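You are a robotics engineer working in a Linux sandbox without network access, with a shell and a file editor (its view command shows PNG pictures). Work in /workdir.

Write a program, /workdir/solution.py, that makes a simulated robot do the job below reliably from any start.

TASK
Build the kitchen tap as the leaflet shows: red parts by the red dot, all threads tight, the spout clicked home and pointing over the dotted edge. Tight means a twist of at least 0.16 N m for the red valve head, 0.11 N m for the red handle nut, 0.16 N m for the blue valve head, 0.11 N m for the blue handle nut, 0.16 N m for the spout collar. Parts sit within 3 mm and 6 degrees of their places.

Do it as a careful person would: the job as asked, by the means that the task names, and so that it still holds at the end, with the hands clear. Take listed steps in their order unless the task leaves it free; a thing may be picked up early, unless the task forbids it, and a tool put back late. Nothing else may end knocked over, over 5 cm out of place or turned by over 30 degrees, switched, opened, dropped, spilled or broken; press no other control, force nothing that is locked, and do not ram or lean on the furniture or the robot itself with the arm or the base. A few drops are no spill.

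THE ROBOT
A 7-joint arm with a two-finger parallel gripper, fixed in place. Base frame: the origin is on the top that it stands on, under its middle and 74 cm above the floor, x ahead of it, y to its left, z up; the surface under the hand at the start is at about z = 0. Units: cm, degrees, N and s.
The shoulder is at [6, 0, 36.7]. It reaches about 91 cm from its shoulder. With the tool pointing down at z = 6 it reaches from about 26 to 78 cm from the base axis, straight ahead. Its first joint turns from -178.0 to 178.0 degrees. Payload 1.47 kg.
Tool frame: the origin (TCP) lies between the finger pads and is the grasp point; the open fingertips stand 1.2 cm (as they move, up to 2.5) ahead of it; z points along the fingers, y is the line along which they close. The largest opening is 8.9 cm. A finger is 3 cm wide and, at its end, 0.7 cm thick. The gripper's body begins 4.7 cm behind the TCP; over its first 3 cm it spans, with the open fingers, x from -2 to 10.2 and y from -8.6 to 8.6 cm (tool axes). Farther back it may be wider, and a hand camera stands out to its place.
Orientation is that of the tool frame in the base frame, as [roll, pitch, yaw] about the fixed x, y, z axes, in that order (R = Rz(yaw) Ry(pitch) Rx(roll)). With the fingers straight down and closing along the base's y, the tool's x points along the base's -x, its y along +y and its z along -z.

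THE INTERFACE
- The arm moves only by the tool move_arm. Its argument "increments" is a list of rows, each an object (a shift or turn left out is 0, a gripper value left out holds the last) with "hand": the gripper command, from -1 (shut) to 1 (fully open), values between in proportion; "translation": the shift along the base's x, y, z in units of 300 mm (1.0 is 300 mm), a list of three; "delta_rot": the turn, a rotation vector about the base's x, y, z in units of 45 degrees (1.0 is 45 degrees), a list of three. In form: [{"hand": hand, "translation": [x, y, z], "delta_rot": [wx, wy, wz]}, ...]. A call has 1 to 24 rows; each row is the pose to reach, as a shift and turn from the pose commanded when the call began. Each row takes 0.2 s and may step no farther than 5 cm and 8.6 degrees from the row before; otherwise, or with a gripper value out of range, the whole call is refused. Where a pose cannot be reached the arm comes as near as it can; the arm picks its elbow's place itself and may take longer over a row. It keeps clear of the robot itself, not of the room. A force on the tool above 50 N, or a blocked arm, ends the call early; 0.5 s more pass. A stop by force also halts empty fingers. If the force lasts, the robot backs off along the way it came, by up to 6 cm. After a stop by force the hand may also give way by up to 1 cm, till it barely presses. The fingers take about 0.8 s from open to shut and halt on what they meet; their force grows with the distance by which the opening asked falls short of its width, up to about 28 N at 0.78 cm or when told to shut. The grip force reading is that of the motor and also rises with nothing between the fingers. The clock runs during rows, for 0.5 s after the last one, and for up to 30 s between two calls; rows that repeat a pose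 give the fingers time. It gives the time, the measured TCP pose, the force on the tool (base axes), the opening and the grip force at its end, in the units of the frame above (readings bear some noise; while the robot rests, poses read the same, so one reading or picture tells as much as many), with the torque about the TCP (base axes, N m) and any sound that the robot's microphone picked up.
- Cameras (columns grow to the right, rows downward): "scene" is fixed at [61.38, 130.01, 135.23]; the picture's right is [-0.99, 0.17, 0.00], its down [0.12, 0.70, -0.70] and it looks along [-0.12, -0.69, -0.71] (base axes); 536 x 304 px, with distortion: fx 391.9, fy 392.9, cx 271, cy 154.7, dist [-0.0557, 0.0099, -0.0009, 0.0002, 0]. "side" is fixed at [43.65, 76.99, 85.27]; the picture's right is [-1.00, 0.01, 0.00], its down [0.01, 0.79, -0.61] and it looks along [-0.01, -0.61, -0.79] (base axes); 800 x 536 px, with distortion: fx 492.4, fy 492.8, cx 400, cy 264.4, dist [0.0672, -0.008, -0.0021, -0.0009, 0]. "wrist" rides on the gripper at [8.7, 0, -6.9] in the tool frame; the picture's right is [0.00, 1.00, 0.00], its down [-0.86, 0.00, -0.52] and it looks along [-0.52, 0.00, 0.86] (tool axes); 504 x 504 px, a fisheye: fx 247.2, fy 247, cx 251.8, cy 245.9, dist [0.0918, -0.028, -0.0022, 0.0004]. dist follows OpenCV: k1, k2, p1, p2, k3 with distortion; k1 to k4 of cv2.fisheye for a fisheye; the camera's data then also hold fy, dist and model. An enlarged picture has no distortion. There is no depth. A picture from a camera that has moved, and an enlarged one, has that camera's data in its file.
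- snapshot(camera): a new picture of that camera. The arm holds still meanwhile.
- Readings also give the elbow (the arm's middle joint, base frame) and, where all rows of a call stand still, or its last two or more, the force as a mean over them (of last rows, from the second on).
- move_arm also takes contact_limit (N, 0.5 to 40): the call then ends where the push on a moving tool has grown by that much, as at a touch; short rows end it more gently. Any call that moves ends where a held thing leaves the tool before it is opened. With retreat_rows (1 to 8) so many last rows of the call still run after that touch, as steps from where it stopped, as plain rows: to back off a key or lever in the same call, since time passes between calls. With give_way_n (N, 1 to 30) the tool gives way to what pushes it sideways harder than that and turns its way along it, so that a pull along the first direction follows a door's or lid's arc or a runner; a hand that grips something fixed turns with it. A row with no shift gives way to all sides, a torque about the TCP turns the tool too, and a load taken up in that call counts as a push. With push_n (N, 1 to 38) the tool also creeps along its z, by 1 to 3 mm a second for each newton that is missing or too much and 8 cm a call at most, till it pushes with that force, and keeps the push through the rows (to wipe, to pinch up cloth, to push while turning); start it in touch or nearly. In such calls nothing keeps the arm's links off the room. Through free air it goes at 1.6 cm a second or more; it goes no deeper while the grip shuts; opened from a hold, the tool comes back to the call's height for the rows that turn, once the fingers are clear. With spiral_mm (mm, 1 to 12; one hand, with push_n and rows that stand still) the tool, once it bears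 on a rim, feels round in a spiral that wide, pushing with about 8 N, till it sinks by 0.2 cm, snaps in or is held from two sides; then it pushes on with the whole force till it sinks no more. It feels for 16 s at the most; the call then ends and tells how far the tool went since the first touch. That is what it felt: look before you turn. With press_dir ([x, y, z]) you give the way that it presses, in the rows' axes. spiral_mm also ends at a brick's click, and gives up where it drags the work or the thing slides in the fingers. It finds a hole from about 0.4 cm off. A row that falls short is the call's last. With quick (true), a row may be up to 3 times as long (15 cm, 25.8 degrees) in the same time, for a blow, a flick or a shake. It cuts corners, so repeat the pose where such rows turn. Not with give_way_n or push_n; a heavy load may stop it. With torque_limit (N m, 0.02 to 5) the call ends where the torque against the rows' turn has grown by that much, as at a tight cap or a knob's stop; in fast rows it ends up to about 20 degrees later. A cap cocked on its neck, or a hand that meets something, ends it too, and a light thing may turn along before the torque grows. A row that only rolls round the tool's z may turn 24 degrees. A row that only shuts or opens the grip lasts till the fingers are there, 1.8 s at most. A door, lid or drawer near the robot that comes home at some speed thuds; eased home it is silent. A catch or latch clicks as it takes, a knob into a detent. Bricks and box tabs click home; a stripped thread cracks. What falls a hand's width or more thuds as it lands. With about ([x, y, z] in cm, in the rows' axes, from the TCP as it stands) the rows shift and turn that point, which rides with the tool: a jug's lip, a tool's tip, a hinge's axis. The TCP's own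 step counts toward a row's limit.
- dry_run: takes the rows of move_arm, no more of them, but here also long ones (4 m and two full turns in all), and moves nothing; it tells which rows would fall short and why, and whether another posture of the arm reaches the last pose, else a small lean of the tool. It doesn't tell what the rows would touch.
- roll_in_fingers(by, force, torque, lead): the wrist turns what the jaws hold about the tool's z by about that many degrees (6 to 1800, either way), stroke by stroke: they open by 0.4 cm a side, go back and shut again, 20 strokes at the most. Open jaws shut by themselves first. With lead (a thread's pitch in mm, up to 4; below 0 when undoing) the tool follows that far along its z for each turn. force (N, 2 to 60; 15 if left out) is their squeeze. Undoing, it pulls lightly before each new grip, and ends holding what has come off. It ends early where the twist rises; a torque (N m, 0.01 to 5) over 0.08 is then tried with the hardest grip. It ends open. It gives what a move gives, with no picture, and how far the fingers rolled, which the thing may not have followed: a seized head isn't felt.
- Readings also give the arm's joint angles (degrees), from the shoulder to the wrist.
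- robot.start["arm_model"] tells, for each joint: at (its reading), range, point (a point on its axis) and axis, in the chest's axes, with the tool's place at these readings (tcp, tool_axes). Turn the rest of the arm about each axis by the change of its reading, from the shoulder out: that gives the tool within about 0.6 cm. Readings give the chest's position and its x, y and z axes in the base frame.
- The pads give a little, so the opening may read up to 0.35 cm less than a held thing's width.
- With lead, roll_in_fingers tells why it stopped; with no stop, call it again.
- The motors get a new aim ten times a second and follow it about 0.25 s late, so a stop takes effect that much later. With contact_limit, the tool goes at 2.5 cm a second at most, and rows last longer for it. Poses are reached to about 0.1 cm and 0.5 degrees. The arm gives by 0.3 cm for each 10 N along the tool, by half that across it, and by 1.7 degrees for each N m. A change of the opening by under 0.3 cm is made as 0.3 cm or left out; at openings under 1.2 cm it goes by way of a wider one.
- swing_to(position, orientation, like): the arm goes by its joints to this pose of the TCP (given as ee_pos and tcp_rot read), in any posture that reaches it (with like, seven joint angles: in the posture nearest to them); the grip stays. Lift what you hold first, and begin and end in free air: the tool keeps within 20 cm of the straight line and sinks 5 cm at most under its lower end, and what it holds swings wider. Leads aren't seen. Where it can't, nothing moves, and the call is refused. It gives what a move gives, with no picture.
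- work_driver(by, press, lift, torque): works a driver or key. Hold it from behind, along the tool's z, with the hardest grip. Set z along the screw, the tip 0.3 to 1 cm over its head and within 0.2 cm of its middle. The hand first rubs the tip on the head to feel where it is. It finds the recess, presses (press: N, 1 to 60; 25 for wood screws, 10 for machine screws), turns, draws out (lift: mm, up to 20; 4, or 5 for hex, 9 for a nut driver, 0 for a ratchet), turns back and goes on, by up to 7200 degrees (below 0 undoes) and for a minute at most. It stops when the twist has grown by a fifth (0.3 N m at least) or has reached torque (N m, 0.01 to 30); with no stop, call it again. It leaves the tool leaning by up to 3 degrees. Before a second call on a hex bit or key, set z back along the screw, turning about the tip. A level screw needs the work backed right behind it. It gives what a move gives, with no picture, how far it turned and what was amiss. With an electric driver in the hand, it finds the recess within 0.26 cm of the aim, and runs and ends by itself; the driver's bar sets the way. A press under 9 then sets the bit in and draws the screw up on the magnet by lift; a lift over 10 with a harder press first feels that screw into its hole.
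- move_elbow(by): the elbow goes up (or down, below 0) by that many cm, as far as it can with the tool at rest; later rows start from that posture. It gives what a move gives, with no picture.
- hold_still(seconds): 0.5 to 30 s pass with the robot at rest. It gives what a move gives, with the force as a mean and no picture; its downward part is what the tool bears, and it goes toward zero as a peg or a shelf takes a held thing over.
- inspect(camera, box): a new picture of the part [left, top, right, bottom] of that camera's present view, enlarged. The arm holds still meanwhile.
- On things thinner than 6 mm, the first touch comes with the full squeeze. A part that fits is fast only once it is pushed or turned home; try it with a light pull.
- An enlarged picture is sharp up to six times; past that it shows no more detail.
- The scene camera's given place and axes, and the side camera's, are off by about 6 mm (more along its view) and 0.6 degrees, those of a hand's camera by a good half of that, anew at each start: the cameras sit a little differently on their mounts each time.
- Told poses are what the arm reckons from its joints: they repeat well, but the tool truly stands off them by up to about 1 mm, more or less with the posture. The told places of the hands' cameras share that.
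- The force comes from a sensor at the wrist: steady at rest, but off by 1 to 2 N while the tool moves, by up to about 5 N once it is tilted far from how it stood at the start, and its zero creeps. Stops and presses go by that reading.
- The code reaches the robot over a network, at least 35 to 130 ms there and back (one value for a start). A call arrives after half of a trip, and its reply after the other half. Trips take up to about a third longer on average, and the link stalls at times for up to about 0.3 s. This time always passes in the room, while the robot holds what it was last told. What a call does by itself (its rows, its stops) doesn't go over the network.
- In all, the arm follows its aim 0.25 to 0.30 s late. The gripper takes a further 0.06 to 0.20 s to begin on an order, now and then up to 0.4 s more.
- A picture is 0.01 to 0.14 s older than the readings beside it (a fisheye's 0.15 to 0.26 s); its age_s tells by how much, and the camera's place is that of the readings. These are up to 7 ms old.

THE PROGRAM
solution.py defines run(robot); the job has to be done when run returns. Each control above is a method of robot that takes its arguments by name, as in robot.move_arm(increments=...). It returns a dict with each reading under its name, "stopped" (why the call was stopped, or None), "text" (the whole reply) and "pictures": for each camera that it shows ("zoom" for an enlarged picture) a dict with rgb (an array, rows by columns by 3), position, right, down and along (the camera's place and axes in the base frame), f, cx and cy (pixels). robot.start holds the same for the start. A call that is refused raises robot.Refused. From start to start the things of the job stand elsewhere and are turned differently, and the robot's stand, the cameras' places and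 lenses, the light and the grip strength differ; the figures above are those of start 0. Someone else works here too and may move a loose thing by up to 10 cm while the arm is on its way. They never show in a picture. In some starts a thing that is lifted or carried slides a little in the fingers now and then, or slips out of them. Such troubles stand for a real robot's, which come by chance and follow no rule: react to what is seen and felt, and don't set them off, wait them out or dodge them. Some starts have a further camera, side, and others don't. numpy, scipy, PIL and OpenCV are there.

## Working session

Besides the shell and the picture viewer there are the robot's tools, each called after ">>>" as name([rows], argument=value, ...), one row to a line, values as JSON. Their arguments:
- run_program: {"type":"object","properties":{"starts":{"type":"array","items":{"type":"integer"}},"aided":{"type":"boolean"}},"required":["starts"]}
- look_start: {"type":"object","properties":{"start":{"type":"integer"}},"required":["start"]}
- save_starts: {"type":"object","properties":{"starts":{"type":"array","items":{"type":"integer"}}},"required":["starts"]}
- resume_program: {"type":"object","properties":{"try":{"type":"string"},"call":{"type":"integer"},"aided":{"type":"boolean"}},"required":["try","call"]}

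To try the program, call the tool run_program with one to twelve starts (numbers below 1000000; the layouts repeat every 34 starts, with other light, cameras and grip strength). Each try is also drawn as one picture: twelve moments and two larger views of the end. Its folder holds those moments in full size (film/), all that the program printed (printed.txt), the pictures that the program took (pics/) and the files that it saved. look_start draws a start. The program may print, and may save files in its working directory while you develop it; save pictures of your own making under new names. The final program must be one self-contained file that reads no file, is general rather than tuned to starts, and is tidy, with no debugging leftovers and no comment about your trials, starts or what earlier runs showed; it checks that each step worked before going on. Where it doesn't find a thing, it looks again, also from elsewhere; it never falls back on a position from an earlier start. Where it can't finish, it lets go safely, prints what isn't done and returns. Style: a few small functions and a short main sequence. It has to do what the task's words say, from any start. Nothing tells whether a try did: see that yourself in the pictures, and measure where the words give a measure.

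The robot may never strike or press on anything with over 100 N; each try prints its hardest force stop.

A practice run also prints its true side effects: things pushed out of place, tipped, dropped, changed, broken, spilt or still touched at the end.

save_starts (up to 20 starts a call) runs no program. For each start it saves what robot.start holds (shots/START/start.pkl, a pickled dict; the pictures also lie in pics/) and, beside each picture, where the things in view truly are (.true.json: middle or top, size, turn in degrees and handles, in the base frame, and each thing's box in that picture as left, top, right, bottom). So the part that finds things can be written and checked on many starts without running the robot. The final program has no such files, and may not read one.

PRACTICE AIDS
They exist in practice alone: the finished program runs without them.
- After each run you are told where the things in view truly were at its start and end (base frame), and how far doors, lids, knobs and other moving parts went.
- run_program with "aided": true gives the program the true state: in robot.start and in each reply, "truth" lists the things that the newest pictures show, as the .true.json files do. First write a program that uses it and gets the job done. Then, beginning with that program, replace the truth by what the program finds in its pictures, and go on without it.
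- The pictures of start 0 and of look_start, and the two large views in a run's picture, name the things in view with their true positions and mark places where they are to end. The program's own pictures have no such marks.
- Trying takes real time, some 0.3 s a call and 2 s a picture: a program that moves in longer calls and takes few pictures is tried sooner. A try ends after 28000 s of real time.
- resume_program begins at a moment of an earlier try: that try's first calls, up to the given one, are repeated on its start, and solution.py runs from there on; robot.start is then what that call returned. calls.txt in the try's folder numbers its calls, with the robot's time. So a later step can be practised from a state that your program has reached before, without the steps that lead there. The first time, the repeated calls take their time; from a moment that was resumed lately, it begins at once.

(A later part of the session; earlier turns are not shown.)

```bash
cd /workdir && cat src/p5*.py src/p6*.py
```

```text
# ---------------------------------------------------------------- the arm and the room it needs

FOOT, SHOULDER_JOINT = X * 6, np.array([6, 0, 36.7])
DOWN = turn(X, 180)
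WIDEST = 8.9


def fingertip(opening):
    """How far the fingertips stand ahead of the TCP."""
    return np.sqrt(5.5 ** 2 - ((opening - 1.9) / 2) ** 2) - 2.98


def hand_balls(opening):
    """Balls that fill the fingers, the hand and the wrist, with a margin that grows towards the wrist."""
    pad, tip = opening / 2, fingertip(opening)
    half = np.vstack([
        grid(np.linspace(-1.5, 1.5, 7), [pad + 0.05], [tip], [0.01]), grid([-1.5, 0, 1.5], [pad + 0.7], [tip], [0.01]),
        grid([-0.85, 0.85], [pad + 0.65], [tip - 0.8], [0.65]),
        grid([-0.8, 0.8], [pad + 0.95], [tip - 1.8, tip - 3], [1]),
        grid([-0.5, 0.5], [pad + 1.7], [tip - 4.4], [1.5]),
        grid([0], [pad + 2.4], [-3.9], [1.9]), grid([0], [pad / 2 + 4.4], [-6.5], [2.4]),
        grid([-0.3, 2], [1.2, 3.7], [-6.7], [2.1]), grid([0.8], [2.5], [-9, -12], [3.6]),
        grid([-4.9], [1.2], [-9.5, -11.7], [2.5]), grid([6], [0.5], [-7.8, -10.5], [2]),
        grid([9.3], [0.5], [-7.8], [2.2]), grid([0], [0], [-16, -21], [6]), grid([0], [0], [-30], [10])])
    return np.vstack([half, (half * [1, -1, 1, 1])[half[:, 1] > 0]])


def polar(pose):
    """Reach, bearing and height from the arm's foot, the tool's lean (two figures) and its twist."""
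    out = place_of(pose) - FOOT
    own = turn(Z, -heading(out)) @ pose @ DOWN
    lean = unit(np.cross(Z, axis_of(own))) * tilt_of(own)[..., None]
    twist = heading((turn(-lean) @ own)[..., :3, 0])
    return np.stack([norm(out[..., :2]), heading(out), out[..., 2], lean[..., 0], lean[..., 1], twist], -1)


def from_polar(rows):
    reach, bearing, height, _, _, twist = rows.T
    out = shift(np.outer(reach, X) + np.outer(height, Z))
    return shift(FOOT) @ turn(Z, bearing) @ out @ turn(rows[:, 3:] * [1, 1, 0]) @ turn(Z, twist) @ DOWN


def effort(poses):
    """How awkward each pose is for the arm; infinite where it is surely out of reach."""
    axis = axis_of(poses)
    back = place_of(poses) - 24.7 * axis - SHOULDER_JOINT
    wrist = back - 7.6 * unit(np.cross(axis, np.cross(back * FLAT, Z) * -1))
    near, span = norm(back[..., :2]), norm(wrist)
    _, _, _, aside, inward, twist = np.moveaxis(polar(poses), -1, 0)
    cost = (np.maximum(23 - near, 0) / 2.5) ** 2 + (np.maximum(span - 61, 0) / 2) ** 2
    cost += (twist / 130) ** 4 + (twist / 200) ** 2 + (aside / 45) ** 2 + (inward / 55) ** 2
    in_reach = (near > 17) & (span > 13.8) & (span < 65.5) & (abs(twist) < 165) & (np.hypot(aside, inward) < 66)
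    return np.where(in_reach, cost, np.inf)


def line(start, end, step=4.5):
    """Poses along the straight way, without the start."""
    way, spin = place_of(end) - place_of(start), turn_between(start, end)
    count = int(max(norm(way) / step, norm(spin) / min(8, 4 * step))) + 1
    return np.array([shift(way * k / count) @ turned(start, spin * k / count) for k in range(1, count + 1)])


def arch(start, end, height):
    """Poses along the way up to this height, round the arm's foot and down."""
    first, last = polar(start), polar(end)
    corners = [first, first.copy(), last.copy(), last]
    corners[1][2], corners[2][2] = max(first[2], height), max(last[2], height)
    rows = []
    for a, b in zip(corners[:-1], corners[1:]):
        reach, bearing, rise, *lean, twist = b - a
        length = norm(np.array([reach, rise, np.radians(bearing) * max(a[0], b[0])]))
        angle = np.hypot(norm(np.array(lean)), abs(bearing + twist)) + 0.3 * min(abs(bearing), abs(twist))
        count = int(max(length / 4, angle / 6.5) + 0.99)
        rows += [a + (b - a) * k / count for k in range(1, count + 1)] + [b] * (count > 0)
    return from_polar(np.array(rows + [last]))


def backed(pose, distance):
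    return pose @ shift(-Z * distance)


def free_way(start, end, obstacles, balls):
    """The lowest way that keeps clear of the obstacles, and over things that may have been moved."""
    ends = gaps(obstacles, np.array([start, end]), balls).min(0)
    margin, best = np.minimum(ends - 0.1, 1.5), (np.inf, None)
    for height, before, after in sorted(itertools.product(range(10, 50, 3), (0, 6, 12), (0, 6, 12)), key=sum):
        first, last = backed(start, before), backed(end, after)
        middle = arch(first, last, height)
        way = np.concatenate([line(start, first)[:before], middle, line(last, end)[:after]])
        corners = np.concatenate([[start], way])
        between = shift(np.diff(place_of(corners), axis=0) / 2) @ corners[:-1]
        low = (carry(middle, balls[:, :3])[..., 2] - balls[:, 3]).min(1) < 8
        aside = [norm((place_of(middle) - place_of(pose))[:, :2]) > 3 for pose in (first, last)]
        lack = (margin - gaps(obstacles, np.concatenate([way, between]), balls)).max() + (low & aside[0] & aside[1]).any()
        lack += 0.7 * np.isinf(effort(middle)).any()
        if lack <= 0:
            return way
        best = min(best, (lack, way), key=lambda option: option[0])
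    if best[0] > 1.4:
        raise Trouble("there is no free way for the arm")
    return best[1]


class Arm:
    """The robot's controls in terms of poses. What it holds is kept as a thing in the tool's frame."""

    def __init__(self, robot):
        self.robot, self.asked, self.mount, self.held = robot, WIDEST, np.eye(4), None
        self.note(robot.start)
        self.aim = self.pose
        self.lens = robot.start["pictures"]["wrist"]
        self.camera = inverse(self.pose) @ View(self.lens, 1, self.mount).pose

    def note(self, reply):
        self.reply, self.opening, self.force = reply, reply["opening"], np.array(reply["force"])
        self.pose = shift(reply["ee_pos"])
        self.pose[:3, :3] = Rotation.from_euler("xyz", reply["tcp_rot"], degrees=True).as_matrix()

    def rows(self, poses):
        return [{"hand": float(np.clip(2 * self.asked / WIDEST - 1, -1, 1)),
                 "translation": ((place_of(pose) - place_of(self.aim)) / 30).tolist(),
                 "delta_rot": (turn_between(self.aim, pose) / 45).tolist()} for pose in poses]

    def follow(self, poses, **limits):
        """Moves through the poses; tells whether the arm got through them."""
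        for first in range(0, len(poses), 24):
            part = poses[first:first + 24]
            self.note(self.robot.move_arm(increments=self.rows(part), **limits))
            short = self.reply["stopped"] or "out of reach" in self.reply["text"]
            self.aim = self.pose if short else part[-1]
            if short:
                say('    short', self.reply['stopped'], extra(self.reply)) if not limits else 0  #D
                return False
        return True

    def go(self, pose, step=4.5, **limits):
        return self.follow(line(self.aim, pose, step), **limits)

    def feel_to(self, pose):
        """Moves slowly; tells whether it got there without a touch."""
        return self.go(pose, 0.35, contact_limit=4)

    def travel(self, pose, obstacles):
        balls = hand_balls(self.opening)
        if not self.follow(free_way(self.aim, pose, obstacles, np.vstack([balls, self.held.hull()]) if self.held else balls)):
            raise Trouble("the arm did not get there")
        if abs(self.reply["joint angles"][2]) > 25:
            self.note(self.robot.move_elbow(by=30))
        self.settle()

    def trim(self, pose):
        """Takes out what is left of the way to a pose that the arm was sent to."""
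        for _ in range(2):
            if norm(place_of(pose - self.pose)) > 0.04 or norm(turn_between(self.pose, pose)) > 0.3:
                self.go(pose @ inverse(self.pose) @ self.aim)

    def is_wound(self):
        """Whether the elbow hangs aside, or the wrist has turned over."""
        _, _, elbow, _, wrist, bend, _ = self.reply["joint angles"]
        return abs(elbow) > 25 or abs(wrist) > 70 or bend < 10

    def swing(self, pose):
        """Goes by the joints to a high pose, with the elbow up and the wrist straight."""
        _, bearing, _, _, _, twist = polar(pose)
        say('  swing from', self.reply['joint angles'])  #D
        self.note(self.robot.swing_to(position=place_of(pose).tolist(), like=[bearing, -10, 0, 120, 0, 70, -twist],
                                      orientation=Rotation.from_matrix(pose[:3, :3]).as_euler("xyz", True).tolist()))
        self.aim = self.pose
        say('  swung to', self.reply['joint angles'], self.reply['stopped'])  #D

    def is_holding(self):
        return self.opening > 0.2 and self.reply["grasp_force"] > 3

    def settle(self):
        self.note(self.robot.hold_still(seconds=0.5))

    def set_opening(self, opening):
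        if opening != self.asked:
            self.asked = opening
            self.follow([self.aim])

    def unwind(self):
        """Rolls the wrist back towards the middle of its range."""
        angle = -self.reply["joint angles"][6]
        self.follow(self.aim @ turn(Z, np.linspace(0, angle, int(abs(angle) / 20) + 2)[1:]))

    def can_follow(self, *stops):
        """Whether a dry run reaches all these poses, one after the other."""
        legs = [arch(a, b, 15) for a, b in zip([self.aim, *stops], stops)]
        poses = [leg[k] for leg in legs for k in np.unique(np.linspace(len(leg) - 1, 0, 24 // len(legs), dtype=int))]
        reply = self.robot.dry_run(increments=self.rows(poses))
        say('    dry', self.reply['joint angles'], polar(np.array(stops)).round(), str(reply["would fall short"])[:150]) if "would fall short" in reply else 0  #D
        return "would fall short" not in reply

    def sees(self, poses, target, within):
        """Whether, from these poses, the target lies near the picture's middle and not below the fingers."""
        camera = poses @ self.camera
        seen = np.einsum("...i,...ij", target - place_of(camera), camera[..., :3, :3])
        off = angle_between(seen, Z)
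        return (off < within) & (off * unit(seen[..., :2])[..., 1] < within / 3.5)

    def look(self, target, radius):
        """An enlarged picture of a ball round the target."""
        seen = local(self.pose @ self.camera, target)
        off = np.radians(angle_between(seen, Z))
        middle = unit(seen[:2]) * off * (1 + self.lens["dist"][0] * off ** 2 + self.lens["dist"][1] * off ** 4)
        middle = middle * self.lens["f"] + [self.lens["cx"], self.lens["cy"]]
        half = max(42, self.lens["f"] * np.arctan(radius / norm(seen)))
        size = np.array(self.lens["rgb"].shape[1::-1])
        middle = np.clip(middle, half, size - half)
        reply = self.robot.inspect(camera="wrist", box=[int(v) for v in (*(middle - half), *(middle + half))])
        balls = hand_balls(self.opening)
        hand = np.column_stack([carry(self.pose, balls[:, :3]), balls[:, 3]])[balls[:, 2] > -7]
        return View(reply["pictures"]["zoom"], norm(seen), self.mount, hand)


# ---------------------------------------------------------------- looking round

HIGH = 38


def go_high(arm, reach, bearing, twist=0):
    """Takes the hand to a place above everything on the table, and the arm to its usual posture."""
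    pose = from_polar(np.array([[np.clip(reach, 32, 60), bearing, HIGH, 0, 0, twist]]))[0]
    arrived = arm.follow(arch(arm.aim, pose, HIGH))
    for _ in range(4):
        if not arrived and arm.pose[2, 3] < 28:
            reach, bearing = polar(arm.aim)[:2]
            arm.go(shift(turn(Z, bearing)[:3, 0] * np.clip((50 - reach) / 2, -6, 8) + Z * 6) @ arm.aim)
    if arm.pose[2, 3] < 22:
        raise Trouble("the arm did not get above the table")
    if not arrived or arm.is_wound():
        arm.swing(pose)
    arm.settle()


def measure_tap(arm, tap):
    """Fits the tap, and how the camera truly sits on the hand, to close pictures from four sides."""
    decks, sockets = [], []
    go_high(arm, *polar(tap)[:2])
    for twist, lean, distance in ((0, 0, 23), (-85, 15, 21), (85, -15, 21), (0, 0, 14)):
        pose = turn(Z, polar(tap)[1] + twist) @ turn(Y, lean) @ DOWN
        eye = place_of(tap) + Z * MOUTH - pose[:3, :3] @ [-0.35, 0, 0.94] * distance
        arm.travel(shift(eye - place_of(pose @ arm.camera)) @ pose, Bench(tap).obstacles())
        arm.settle()
        decks.append(arm.look(place_of(tap) + Z * DECK, 15))
        sockets += [arm.look(place_of(Bench(tap).socket(side)) + Z * SHOULDER, 4.5) for side in (-1, 0, 1)]
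    tap, _ = fit(SHAPES["deck"], tap, decks, (1, 0.7, 0.4, 0.2, 0.15), ON_TABLE, True)
    for view in sockets:
        view.pose = view.told @ inverse(decks[0].told) @ decks[0].pose
    tap, score = fit(SHAPES["sockets"], tap, sockets, (0.2, 0.15, 0.1, 0.06, 0.04, 0.04), ON_TABLE, True)
    say('tap', place_of(tap), heading(tap[:3, 0]), score)  #D
    return tap, inverse(sockets[0].told) @ sockets[0].pose, score


def find_tap(arm):
    for reach, bearing in itertools.product((38, 55, 30), (0, 35, -35, 70, -70, 110, -110)):
        try:
            go_high(arm, reach, bearing)
            tap, score = tap_in(arm.look(place_of(arm.pose) * FLAT, 26))
            say('tap seen', score)  #D
            if score > 0.28:
                tap, mount, score = measure_tap(arm, tap)
                if score > 0.35:
                    arm.mount = mount
                    return tap
        except Trouble as trouble:
            print("Looking on for the tap:", trouble)
    raise Trouble("the tap's body is nowhere to be seen")


def overview(arm, tap, attempt, targets):
    """Pictures of the targets (place and radius) from a row of viewpoints, which differ with each attempt."""
    along, across, twist = ((0, 3, 0), (8, 14, 25), (-8, -4, -25))[attempt % 3]
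    stations = carry(tap, grid(np.arange(-44, 45, 22) + along, [across], [0]))
    if norm(stations[-1] - place_of(arm.pose)) < norm(stations[0] - place_of(arm.pose)):
        stations = stations[::-1]
    views = []
    for station in stations:
        go_high(arm, norm(station - FOOT) + 2, heading(station - FOOT), twist)
        views += [arm.look(place, radius) for place, radius in targets if arm.sees(arm.pose, place, 50)]
    return views


def survey(arm, bench):
    """Looks over the whole table and lists the loose parts anew."""
    tiles = [(place, 18) for place in carry(bench.tap, grid([-40, -14, 14, 40], [-4, 22], [0]))]
    sides = [(place, 21) for place in carry(bench.tap, grid([-32, 32], [5], [10]))]
    arm.set_opening(WIDEST)
    for _ in range(3):
        views = overview(arm, bench.tap, bench.surveys, tiles + ([] if bench.named("spout") else sides))
        bench.surveys += 1
        keep_views(views, bench)  #D
        if (bench.boards or bench.add_fixtures(views)) and (bench.named("spout") or bench.add_spout(views)):
            return bench.list_parts(views)
    raise Trouble("the boards, the leaflet and the spout are not all to be seen")


def viewpoints(arm, target, distance, obstacles):
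    """Handy poses with a free view of the target from about this distance, the best first."""
    reach, bearing = polar(shift(target))[:2]
    rows = grid(reach + np.arange(-20, 13, 4), bearing + np.degrees(np.arange(-12, 13, 4) / max(reach, 25)),
                target[2] + distance + np.array([-9, -5, 0, 6]), [0], [-15, 0, 15], [-80, -40, 0, 40, 80])
    poses = from_polar(rows[rows[:, 0] > 10])
    rays = place_of(poses @ arm.camera) - target
    cost = effort(poses) + ((norm(rays) - distance) / 4) ** 2 + ((angle_between(rays, Z) - 28) / 15) ** 2
    cost += abs(polar(poses)[:, 5]) / 60
    order = np.argsort(np.where(arm.sees(poses, target, 35), cost, np.inf))[:500]
    poses, rays = poses[order[cost[order] < 30]], rays[order[cost[order] < 30]]
    sight = distances(obstacles, target + unit(rays)[:, None] * np.arange(4, 26)[:, None]).min(1) > 1.2
    clear = (gaps(obstacles, poses, hand_balls(WIDEST)).min(1) > 1.5) & arm.sees(poses, target, 35)
    return [*poses[clear & sight], *poses[clear & ~sight]]


def close_views(arm, bench, thing, count=2):
    """Pictures of a thing from different sides."""
    target, radius = place_of(thing.pose), 5.5
    if thing.name == "spout":
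        target, radius = carry(thing.pose, np.array([[4, 0, -2]]))[0], 12
    if arm.is_wound():
        go_high(arm, *polar(shift(target))[:2])
    arm.set_opening(WIDEST)
    views, tried = [], []
    for pose in viewpoints(arm, target, 14 + radius, bench.obstacles(thing)):
        ray = place_of(pose @ arm.camera) - target
        if len(views) == count or len(tried) > 12:
            break
        if (gaps(thing.obstacles(), pose, hand_balls(WIDEST)).min() > 1.5
                and all(angle_between(ray, view.eye - target) > 35 for view in views)
                and all(norm(place_of(pose - other)) > 5 for other in tried)):
            tried.append(pose)
            if arm.can_follow(pose):
                arm.travel(pose, bench.obstacles())
                views.append(arm.look(target, radius))
    if len(views) < 2:
        raise Trouble(f"the {thing.name} cannot be seen from close by")
    return views


def bed(bench, thing, views):
    """Takes a nearly upright part to stand flat on its floor, if the pictures bear that out."""
    shape, pose = SHAPES[thing.name], aligned(thing.pose, Z)
    pose[2, 3] = bench.floor_heights(place_of(pose)[None])[0] - shape.foot
    pose, score = fit(shape, pose, views, (0.15, 0.08, 0.05), (1, 1, 0.02, 0.001, 0.001, 10))
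    say('  bedded', tilt_of(thing.pose), place_of(pose - thing.pose), thing.score, score)  #D
    if tilt_of(thing.pose) < 30 and score > 0.8 * thing.score and thing.name != "spout":
        thing.pose = pose


def examine(arm, bench, thing):
    """Looks closely at where a thing is thought to be, and notes what is there. Gives the pictures."""
    views = close_views(arm, bench, thing)
    if thing.name == "spout":
        found = [spout_at(thing.pose, 1.2, views)]
    else:
        found = bench.recognise(place_of(thing.pose), views)
    best = max(found, key=evidence, default=None)
    say('  examined', thing.name, local(bench.tap, place_of(thing.pose)), [(t.name, round(t.score, 2), int(tilt_of(t.pose)), round(norm(place_of(t.pose - thing.pose)), 2)) for t in found])  #D
    keep(views, best or thing)  #D
    bench.doubtful = [guess for guess in bench.doubtful if norm(place_of(guess.pose - thing.pose)) > 2]
    if best is None or best.score < 0.25:
        bench.loose.remove(thing)
    else:
        thing.name, thing.pose, thing.score = best.name, best.pose, best.score
        bed(bench, thing, views)
    return views


def candidates(bench, name):
    """What may be a part of this name: first what is listed as one, then a few doubtful guesses."""
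    yield from sorted(bench.named(name), key=lambda thing: (thing.failures, -thing.score))
    for _ in range(3):
        for guess in [guess for guess in bench.doubtful if guess.name == name][:1]:
            bench.loose = [thing for thing in bench.loose if not overlap(guess, thing.obstacles())] + [guess]
            yield guess


def find(arm, bench, name):
    """A loose part of this name, with close pictures of it. Looks over the table again if need be."""
    for attempt in range(4):
        if attempt:
            print(f"Looking for the {name} again")
            survey(arm, bench)
        for thing in candidates(bench, name):
            thing.failures += 1
            views = examine(arm, bench, thing)
            if thing in bench.named(name):
                return thing, views
    raise Lost(f"the {name} is nowhere to be seen")
```

```bash
cd /workdir && cat src/p7*.py src/p8*.py
```

```text
# ---------------------------------------------------------------- choosing a hold

PLAY = 1.2  # by how much the fingers open wider than what they take


@dataclasses.dataclass
class Plan:
    hold: np.ndarray  # the tool in the part's frame
    goal: np.ndarray  # where the part is taken to
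    onto_tap: bool


def holds_of(bench, thing):
    """The ways to hold a part, as deep as its floor allows: poses of the tool in its frame, their leans and costs."""
    spins = np.arange(45, 360, 90) if thing.name == "handle" else np.arange(0, 360, 15)
    leans = [0, *np.outer([-1, 1], [7, 14, 18, *range(22, 140 if tilt_of(thing.pose) < 120 else 180, 8)]).ravel()]
    ways = itertools.product((1, 0.5), (-1.15, -0.9, -0.5, 0, 0.5), spins, leans)
    rows = np.array([(height, depth, share, offset * np.sign(lean), spin, lean, number)
                     for share, offset, spin, lean in ways if lean or not offset
                     for number, (height, depth) in enumerate(thing.kind.grips)])
    height, depth, share, offset, spin, lean, cost = rows.T
    holds = shift(np.outer(height + SHAPES[thing.name].foot, Z)) @ turn(Z, spin) @ turn(Y, lean) @ DOWN
    holds = holds @ shift(np.outer(offset, X) + np.outer(depth * share - fingertip(thing.kind.width), Z))
    pads = np.outer([-1, 1], thing.kind.width / 2 + np.array([0, 0.7 + PLAY / 2])).ravel()
    tips = carry(thing.pose @ holds, grid(np.linspace(-1.5, 1.5, 25), pads, [fingertip(thing.kind.width)])).reshape(-1, 3)
    sunk = np.maximum(bench.floor_heights(tips) + 0.03 - tips[:, 2], 0).reshape(len(holds), -1).max(1)
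    back = sunk / np.maximum(-axis_of(thing.pose @ holds)[:, 2], 0.1)
    share = share - back / depth
    cost = np.where(share > 0.25, cost + (1 - share) ** 2 * 8 + offset ** 2 / 3, np.inf)
    return holds @ shift(np.outer(-back, Z)), lean, cost


def crowding(obstacles, poses, opening):
    """How little room the hand has at each pose; infinite where it would touch something."""
    balls = hand_balls(opening)
    room = gaps(obstacles, poses, balls)
    wanted = np.where(balls[:, 3] > 0.1, 0.7, 0.05)
    return np.where(room.min(1) > 0, (np.maximum(1 - room / wanted, 0) ** 2).max(1) * 2, np.inf)


def grasps(bench, thing):
    """The holds that are in reach and have room where the thing lies: hold, lean and cost."""
    holds, leans, costs = holds_of(bench, thing)
    poses = thing.pose @ holds
    costs = costs + effort(poses) + (leans / 60) ** 2
    order = np.argsort(costs)[:min(np.isfinite(costs).sum(), 2500)]
    others, everything = ([obstacle for obstacle in obstacles if distances([obstacle], place_of(thing.pose)[None], 45) < 45]
                          for obstacles in (bench.obstacles(thing), bench.obstacles()))
    for obstacles, distance, play in ((others, 0, 0), (everything, 0, PLAY), (everything, 2, PLAY), (everything, 5, PLAY)):
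        costs[order] += crowding(obstacles, backed(poses[order], distance), thing.kind.width + play) / 2
        order = order[np.isfinite(costs[order])]
    return [(holds[k], leans[k], costs[k]) for k in order[np.argsort(costs[order])]]


def seats(bench, name, side):
    """The poses in which a part may sit on the tap."""
    spins = {"spout": [0], "handle": range(0, 360, 90)}.get(name, range(0, 360, 15))
    return bench.seat(name, side) @ turn(Z, spins)


def stands(bench, thing):
    """Poses in which to set a part down on a board or the deck, with their costs.

    It rights itself from a tilt. Failing that it is laid where the hand can lean over it next time.
    """
    spots = [carry(board, grid(*[np.arange(-9, 10, 3)] * 2, [0])) for board in bench.boards]
    spots = np.vstack([*spots, carry(bench.tap, grid([-4.5, 4.5], [4.2], [DECK]))])
    radius, foot = thing.kind.bulk[0][0], SHAPES[thing.name].foot
    room = distances(bench.rails + bench.fixtures + obstacles_of(t for t in bench.loose + bench.fitted if t is not thing),
                     spots + Z * 0.5, 9) - radius
    costs = effort(shift(spots + Z * 3) @ turn(Z, heading(spots - FOOT)) @ DOWN) * 3 + np.maximum(4 - room, 0)
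    costs += (norm(spots - place_of(thing.pose)) + norm(spots - place_of(bench.tap))) / 30
    best = [k for k in np.argsort(costs) if room[k] > 1 and costs[k] < 12][:20]
    number, bearing = grid(best, np.arange(0, 360, 15)).astype(int).T
    frames, toppling = shift(spots[number]) @ turn(Z, bearing), np.degrees(np.arctan(-radius / foot))
    lying = frames @ shift(Z * radius) @ turn(Y, -90)
    again = [lying @ turn(Y, 46) @ DOWN @ turn(Z, twist) @ shift(-Z * 1.5) for twist in (0, 180)]
    again = np.min([effort(pose) + crowding(bench.obstacles(thing), backed(pose, 1.5), 2 * radius + PLAY) for pose in again], 0)
    laying = 14 + again + np.where(room[number] + radius + foot > 1, 0, np.inf)
    ways = [(toppling * k / 4, 0, k * k) for k in range(4)] + [(90, 0, laying), (90, 0.6, laying + 3), (105, 0.3, laying + 3)]
    ways += [(0, 0.6, 2)] if toppling > 50 else []
    return (np.vstack([frames @ shift(Z * (rise_of(thing.name, tilt) + drop)) @ turn(Y, -tilt) for tilt, drop, _ in ways]),
            np.hstack([costs[number] + cost for _, _, cost in ways]))


def best_goals(bench, thing, hold, poses, costs):
    """Of these goals for the part, the few best for this hold, with their costs."""
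    costs, width = costs + effort(poses @ hold), thing.kind.width
    order = np.nonzero(np.isfinite(costs))[0]
    costs[order] += crowding(bench.floors, poses[order] @ hold, width) / 4
    order = np.argsort(costs)[:min(np.isfinite(costs).sum(), 100)]
    obstacles = bench.obstacles(thing)
    for distance, play in ((0, 0), (0, PLAY), (4, PLAY)):
        costs[order] += crowding(obstacles, backed(poses[order] @ hold, distance), width + play) / 2
        order = order[np.isfinite(costs[order])]
    return [(costs[k], poses[k]) for k in order[np.argsort(costs[order])][:3]]


def plans_onto_tap(bench, thing, options, side):
    """A part goes straight onto the tap only if it stands upright, and a threaded one only if it is held upright."""
    kind = thing.kind
    most_lean = 60 if thing.name == "spout" else 0 if kind.twist else 25
    lift = shift(Z * (kind.caught - kind.seat) * 0.5)
    goals = seats(bench, thing.name, side)
    for hold, lean, cost in [grasp for grasp in options if abs(grasp[1]) <= most_lean and tilt_of(thing.pose) < 6][:60]:
        for further, goal in best_goals(bench, thing, hold, lift @ goals, np.zeros(len(goals))):
            yield cost + 2 * further + abs(lean) / 10, Plan(hold, inverse(lift) @ goal, True)


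def plans_to_stand(bench, thing, options):
    goals, known = stands(bench, thing), {}
    for hold, _, cost in options:
        own = turn(Z, -heading(hold[:3, 0] / 1000 - axis_of(hold)))
        key = tuple((own @ hold).round(1).ravel())
        if key not in known and len(known) < 400 and sum(map(bool, known.values())) < 40:
            known[key] = best_goals(bench, thing, own @ hold, *goals)
        for further, goal in known.get(key, ()):
            yield cost + further, Plan(hold, goal @ own, False)


def first_feasible(arm, thing, plans):
    """The cheapest plan that a dry run bears out."""
    failed = []
    for _, plan in sorted(plans, key=lambda option: option[0]):
        stops = np.array([thing.pose @ plan.hold, plan.goal @ plan.hold])
        if len(failed) < 20 and all(norm(turn_between(stops[:len(other)], other)).max() > 10 for other in failed):
            if arm.can_follow(*stops):
                return plan
            failed.append(stops if arm.can_follow(stops[0]) else stops[:1])
    return None


def plan_for(arm, bench, thing, side):
    """How to take a part onto the tap, or else to where it can be taken anew."""
    arm.set_opening(thing.kind.width + PLAY)
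    options = grasps(bench, thing)
    plan = first_feasible(arm, thing, plans_onto_tap(bench, thing, options, side))
    if plan is None and thing.name != "spout":
        plan = first_feasible(arm, thing, plans_to_stand(bench, thing, options))
    if plan is None:
        raise Trouble(f"there is no room to take the {thing.name}")
    return plan


# ---------------------------------------------------------------- handling a part

PECKS = np.vstack([np.zeros(3), *(turn(Z, np.arange(count) * 360 / count)[:, :3, 0] * radius
                                  for radius, count in ((0.07, 6), (0.15, 10), (0.24, 14)))])


def foot_of(thing):
    return place_of(thing.pose) + axis_of(thing.pose) * SHAPES[thing.name].foot


def held_foot(arm):
    return carry(arm.pose, foot_of(arm.held)[None])[0]


def take(arm, bench, thing, views, plan):
    """Has a last look at the thing, and grips it."""
    shape = SHAPES[thing.name]
    arm.travel(backed(thing.pose @ plan.hold, 5), bench.obstacles())
    last = arm.look(place_of(thing.pose), 4)
    before = thing.pose  #D
    thing.pose, _ = fit(shape, thing.pose, [*views, last, last], (0.15, 0.08, 0.05), (0.3, 0.3, 0.02, 0.2, 0.2, 2))
    say('  last look', place_of(thing.pose), 'moved', place_of(thing.pose - before), agreement(last, shape, thing.pose), 'hold', place_of(plan.hold), 'tool', polar(thing.pose @ plan.hold), plan.onto_tap)  #D
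    keep([last], thing, 'last')  #D
    if agreement(last, shape, thing.pose) < 0.1:
        raise Trouble(f"the {thing.name} is no longer where it was")
    grip(arm, thing, plan)
    bench.loose.remove(thing)
    arm.go(shift(axis_of(thing.pose) * 5 if thing.name == "spout" else Z) @ arm.aim, 0.5)


def grip(arm, thing, plan):
    """Feels its way in and shuts. For a thin gasket the fingers go on till they touch what it lies on."""
    kind, goal = thing.kind, thing.pose @ plan.hold
    deepest = backed(goal, -0.2 * (thing.name == "gasket"))
    if arm.feel_to(deepest):
        arm.trim(deepest)
    elif place_of(inverse(arm.pose) @ goal)[2] > 0.35:
        raise Trouble(f"the fingers met something on their way to the {thing.name}")
    else:
        say('  touched short by', place_of(inverse(arm.pose) @ goal), arm.force)  #D
        arm.go(shift(Z * 0.05) @ arm.aim)
    in_tool = inverse(arm.pose) @ thing.pose
    arm.set_opening(kind.pinch)
    say('  gripped', arm.opening, arm.reply['grasp_force'], 'off', place_of(in_tool - inverse(plan.hold)), 'F', arm.force)  #D
    if not (arm.is_holding() and 0.7 * kind.width - 0.2 < arm.opening < kind.width + 0.4):
        raise Trouble(f"the fingers did not close on the {thing.name}")
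    arm.held = Thing(thing.name, shift(-Y * in_tool[1, 3]) @ in_tool)


def look_at_held(arm):
    """Measures how the part sits between the fingers, where it may have slid or swung."""
    held, shape = arm.held, SHAPES[arm.held.name]
    if not arm.is_holding():
        raise Trouble(f"the {held.name} has slipped out")
    view = arm.look(held_foot(arm), 6) if held.name == "spout" else arm.look(place_of(arm.pose @ held.pose), 4)
    view.pose = inverse(arm.pose) @ view.pose
    if held.name == "spout":
        pose, score = spout_in_hand(view, held.pose)
        say('  spout in hand', foot_of(Thing('spout', pose)) - foot_of(held), score)  #D
        held.pose = pose if score > 0.2 else held.pose
        keep([view], held, 'held')  #D
        return
    pose, score = fit(shape, held.pose, [view], (0.12, 0.08, 0.05), (0.03, 0.02, 0.1, 0.3, 1, 0.3))
    swings = np.array([turned(held.pose, Y * angle) for angle in range(-30, 31, 3)])
    slides = grid(np.arange(-0.6, 0.61, 0.1), [0], np.arange(-1, 1.51, 0.1))
    slid, slid_score = max((fit(shape, guess, [view], (0.12, 0.08, 0.05), (0.5, 0.02, 0.5, 0.5, 5, 0.5))
                            for guess, _ in search(shape, swings, slides, [view])), key=lambda result: result[1])
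    say('  in hand', *[(place_of(p - held.pose), turn_between(held.pose, p).round(), round(s, 2)) for p, s in ((pose, score), (slid, slid_score))], 'SLID' * int(slid_score > 1.15 * score + 0.04))  #D
    held.pose, held.score = (slid, slid_score) if slid_score > 1.15 * score + 0.04 else (pose, score)
    keep([view], held, 'held')  #D


def bring(arm, bench, pose):
    """Carries the held part to this pose."""
    arm.travel(pose @ inverse(arm.held.pose), bench.obstacles())
    look_at_held(arm)
    arm.go(pose @ inverse(arm.held.pose), 1)
    arm.trim(pose @ inverse(arm.held.pose))


def let_go(arm, width):
    arm.set_opening(width + PLAY)
    arm.held = None
    arm.go(backed(arm.aim, 6.5), 1.5)


def set_down(arm, bench, plan):
    name, kind = arm.held.name, arm.held.kind
    bring(arm, bench, shift(Z * 1.5) @ plan.goal)
    arm.feel_to(shift(-Z * 2.5) @ arm.aim)
    pose = arm.pose @ arm.held.pose
    say('  set down', place_of(pose - plan.goal), 'at', local(bench.tap, place_of(pose)), tilt_of(pose))  #D
    let_go(arm, kind.width)
    bench.loose.append(Thing(name, pose if tilt_of(pose) > 60 else aligned(pose, Z)))


def put_aside(arm, bench):
    """Sets down what the hand holds, wherever there is room."""
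    thing = Thing(arm.held.name, arm.pose @ arm.held.pose)
    options = [(inverse(arm.held.pose), 0, 0)]
    plan = first_feasible(arm, thing, plans_to_stand(bench, thing, options))
    if plan is None:
        raise Lost(f"there is no room to set the {thing.name} down")
    set_down(arm, bench, plan)


# ---------------------------------------------------------------- fitting a part to the tap

def lower(arm, point, target, force=8):
    """Takes a point of the tool down to the target in short steps, giving way to the side where it is pushed.

    Gives the height at which the point arrives, or at which it presses with the force.
    """
    rest = arm.force
    for _ in range(80):
        push, error = arm.force - rest, target - carry(arm.pose, point[None])[0]
        say('     ', error, push) if norm(push) > 2 else 0  #D
        if push[2] > 0.75 * force or error[2] > -0.03 or (arm.held and not arm.is_holding()):
            break
        aside = np.clip(error, -0.1, 0.1) * 0.7 if norm(push[:2]) < 1.2 else push * 0.015
        arm.follow([shift(aside * FLAT + Z * max(error[2], -0.03 * min(force - push[2], 8))) @ arm.aim])
    return target[2] - error[2]


def insert(arm, bench, goal):
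    """Lowers the held part onto its socket, feeling round for the way where it is stopped. Gives its height."""
    kind, seat = arm.held.kind, foot_of(Thing(arm.held.name, goal))
    bring(arm, bench, shift(Z * (kind.entry + 1.2 - kind.seat)) @ goal)
    for peck in PECKS:
        arm.go(shift((seat + peck - held_foot(arm)) * FLAT) @ arm.aim)
        height = lower(arm, foot_of(arm.held), seat + peck - Z * 0.05)
        say('  peck', peck[:2], 'height', height, 'off', (held_foot(arm) - seat)[:2], 'F', arm.force)  #D
        if height < kind.caught or not arm.is_holding():
            return height
        arm.go(shift(Z * 0.6) @ arm.aim)
    arm.go(shift(Z * (kind.entry + 1.2 - height)) @ arm.aim, 0.5)
    raise Trouble(f"the {arm.held.name} does not go on")


def over_socket(arm, socket, height):
    """The tool pointing down over the socket, turned as it is now."""
    pose = aligned(arm.aim, -Z)
    pose[:3, 3] = place_of(socket) + Z * height
    return pose


def feel_height(arm, socket, name, at_most):
    """The height of the part on the socket, by a touch on its top; a part that sits high is pressed down."""
    kind = KINDS[name]
    opening, top = kind.probe
    reach = top + fingertip(opening)
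    start = over_socket(arm, socket, at_most + reach + 0.8)
    arm.go(shift(Z * max(0, start[2, 3] - arm.aim[2, 3])) @ arm.aim)
    arm.go(over_socket(arm, socket, max(start[2, 3], arm.aim[2, 3])))
    arm.set_opening(opening)
    arm.go(start)
    arm.trim(start)
    arm.feel_to(over_socket(arm, socket, kind.seat + reach - 0.8))
    height = arm.pose[2, 3] - reach
    say('  felt', name, height, 'off', (place_of(arm.pose) - place_of(socket))[:2], 'open', arm.opening)  #D
    if height > kind.seat + 0.15 and not kind.twist:
        height = lower(arm, np.zeros(3), place_of(socket) + Z * (kind.seat + reach - 0.1), 12) - reach
        say('  pressed', height)  #D
    arm.go(shift(Z * (at_most + 1.5 - height)) @ arm.aim)
    return height


def screw_down(arm, socket, name):
    """Turns a part that rests on its thread till it is tight; tells whether it became so."""
    kind = KINDS[name]
    arm.set_opening(kind.width + 0.8)
    arm.held = None
    centred = over_socket(arm, socket, arm.pose[2, 3])
    arm.go(centred)
    arm.trim(centred)
    for _ in range(3):
        arm.note(arm.robot.roll_in_fingers(by=1080, torque=kind.twist, lead=kind.lead))
        arm.aim, arm.asked = arm.pose, arm.opening
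        say('  rolled', arm.pose[2, 3] - centred[2, 3], arm.opening, arm.force, arm.reply['joint angles'][2::4], extra(arm.reply))  #D
        if arm.reply["stopped"]:
            break
    tight = "rose to the torque" in (arm.reply["stopped"] or "")
    let_go(arm, kind.width)
    arm.unwind()
    return tight


def push_spout_home(arm):
    """Pushes the spout till it clicks; tells whether it then withstands a light pull."""
    for _ in range(30):
        arm.follow([shift(-Z * 0.2) @ arm.aim])
        say('  push', held_foot(arm), arm.force, extra(arm.reply)) if arm.force[2] > 12 else 0  #D
        if "heard" in arm.reply["text"] or arm.force[2] > 36:
            break
    pressed = arm.pose[2, 3]
    while arm.force[2] > -5 and arm.pose[2, 3] < pressed + 0.4 and arm.aim[2, 3] < pressed + 1:
        arm.follow([shift(Z * 0.15 + arm.force * FLAT * 0.01) @ arm.aim])
    say('  pulled', arm.pose[2, 3] - pressed, arm.force)  #D
    return arm.pose[2, 3] < pressed + 0.4


def fit_held(arm, bench, plan, side):
    """Fits the held part to its socket, and takes it anew as long as it is felt to sit too high."""
    name, socket = arm.held.name, bench.socket(side)
    kind = KINDS[name]
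    for _ in range(3):
        height = insert(arm, bench, plan.goal)
        if name == "spout":
            if push_spout_home(arm):
                let_go(arm, kind.width)
                return True
            print("The spout is not home yet")
            arm.go(shift(Z * (kind.entry + 1.2 - held_foot(arm)[2])) @ arm.aim, 0.5)
            continue
        if kind.twist and arm.is_holding():
            firm = screw_down(arm, socket, name)
        else:
            firm = not kind.twist
            let_go(arm, kind.width)
        height = feel_height(arm, socket, name, height)
        if height < kind.seat - 0.22:
            return False
        if height < kind.seat + 0.3 and firm:
            return True
        print(f"The {name} is not home yet")
        thing = Thing(name, shift(Z * (height - kind.seat)) @ plan.goal)
        arm.set_opening(kind.width + PLAY)
        arm.go(backed(thing.pose @ plan.hold, 6.5))
        grip(arm, thing, plan)
        arm.go(shift(Z * max(kind.entry + 1.2 - height, 0)) @ arm.aim, 0.5, contact_limit=10)
    raise Trouble(f"the {name} does not go home")


def free_hand(arm, bench):
    """Empties the hand and takes it clear, after a step that failed."""
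    if arm.held and arm.is_holding():
        return put_aside(arm, bench)
    slipped, arm.held = arm.held, None
    arm.set_opening(min(arm.opening + PLAY, WIDEST))
    if arm.pose[2, 3] < 20:
        arm.go(backed(arm.aim, 5), 1.5)
    if slipped:
        survey(arm, bench)


def fit_part(arm, bench, name, side):
    """Finds a part, stands it up if need be, and fits it."""
    troubled = False
    for _ in range(12):
        try:
            if troubled:
                free_hand(arm, bench)
            troubled = False
            thing, views = find(arm, bench, name)
            plan = plan_for(arm, bench, thing, side)
            import dev  #D
            if plan.onto_tap and dev.dry(len(bench.fitted)): return bench.fitted.append(Thing(name, shift(-Z * 50)))  #D
            take(arm, bench, thing, views, plan)
            if not plan.onto_tap:
                set_down(arm, bench, plan)
            elif fit_held(arm, bench, plan, side):
                return bench.fitted.append(Thing(name, bench.seat(name, side)))
            else:
                print(f"The {name} has come off the tap")
                survey(arm, bench)
        except Lost:
            raise
        except (Trouble, arm.robot.Refused) as trouble:
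            print("Trying again:", trouble)
            say('TROUBLE', trouble, arm.reply['joint angles'])  #D
            troubled = True
    raise Lost(f"the {name} could not be fitted")


# ---------------------------------------------------------------- the job

def prepare(arm):
    import dev  #D
    bench = dev.resume(arm, globals())  #D
    if bench: return bench  #D
    bench = Bench(find_tap(arm))
    survey(arm, bench)
    return bench


def run(robot):
    import dev; dev.add_picture(robot)  #D
    arm = Arm(robot)
    bench = prepare(arm)
    for name, side in LEAFLET[len(bench.fitted):]:
        state(arm, bench, f'{name} {side}')  #D
        if dev.skip(len(bench.fitted)):  #D
            bench.fitted.append(Thing(name, shift(-Z * 50)))  #D
            continue  #D
        try:  #D
            fit_part(arm, bench, name, side)
        except (RuntimeError, Lost) as e:  #D
            return print(e)  #D
    state(arm, bench, 'end')  #D
    go_high(arm, 35, polar(arm.aim)[1])
```

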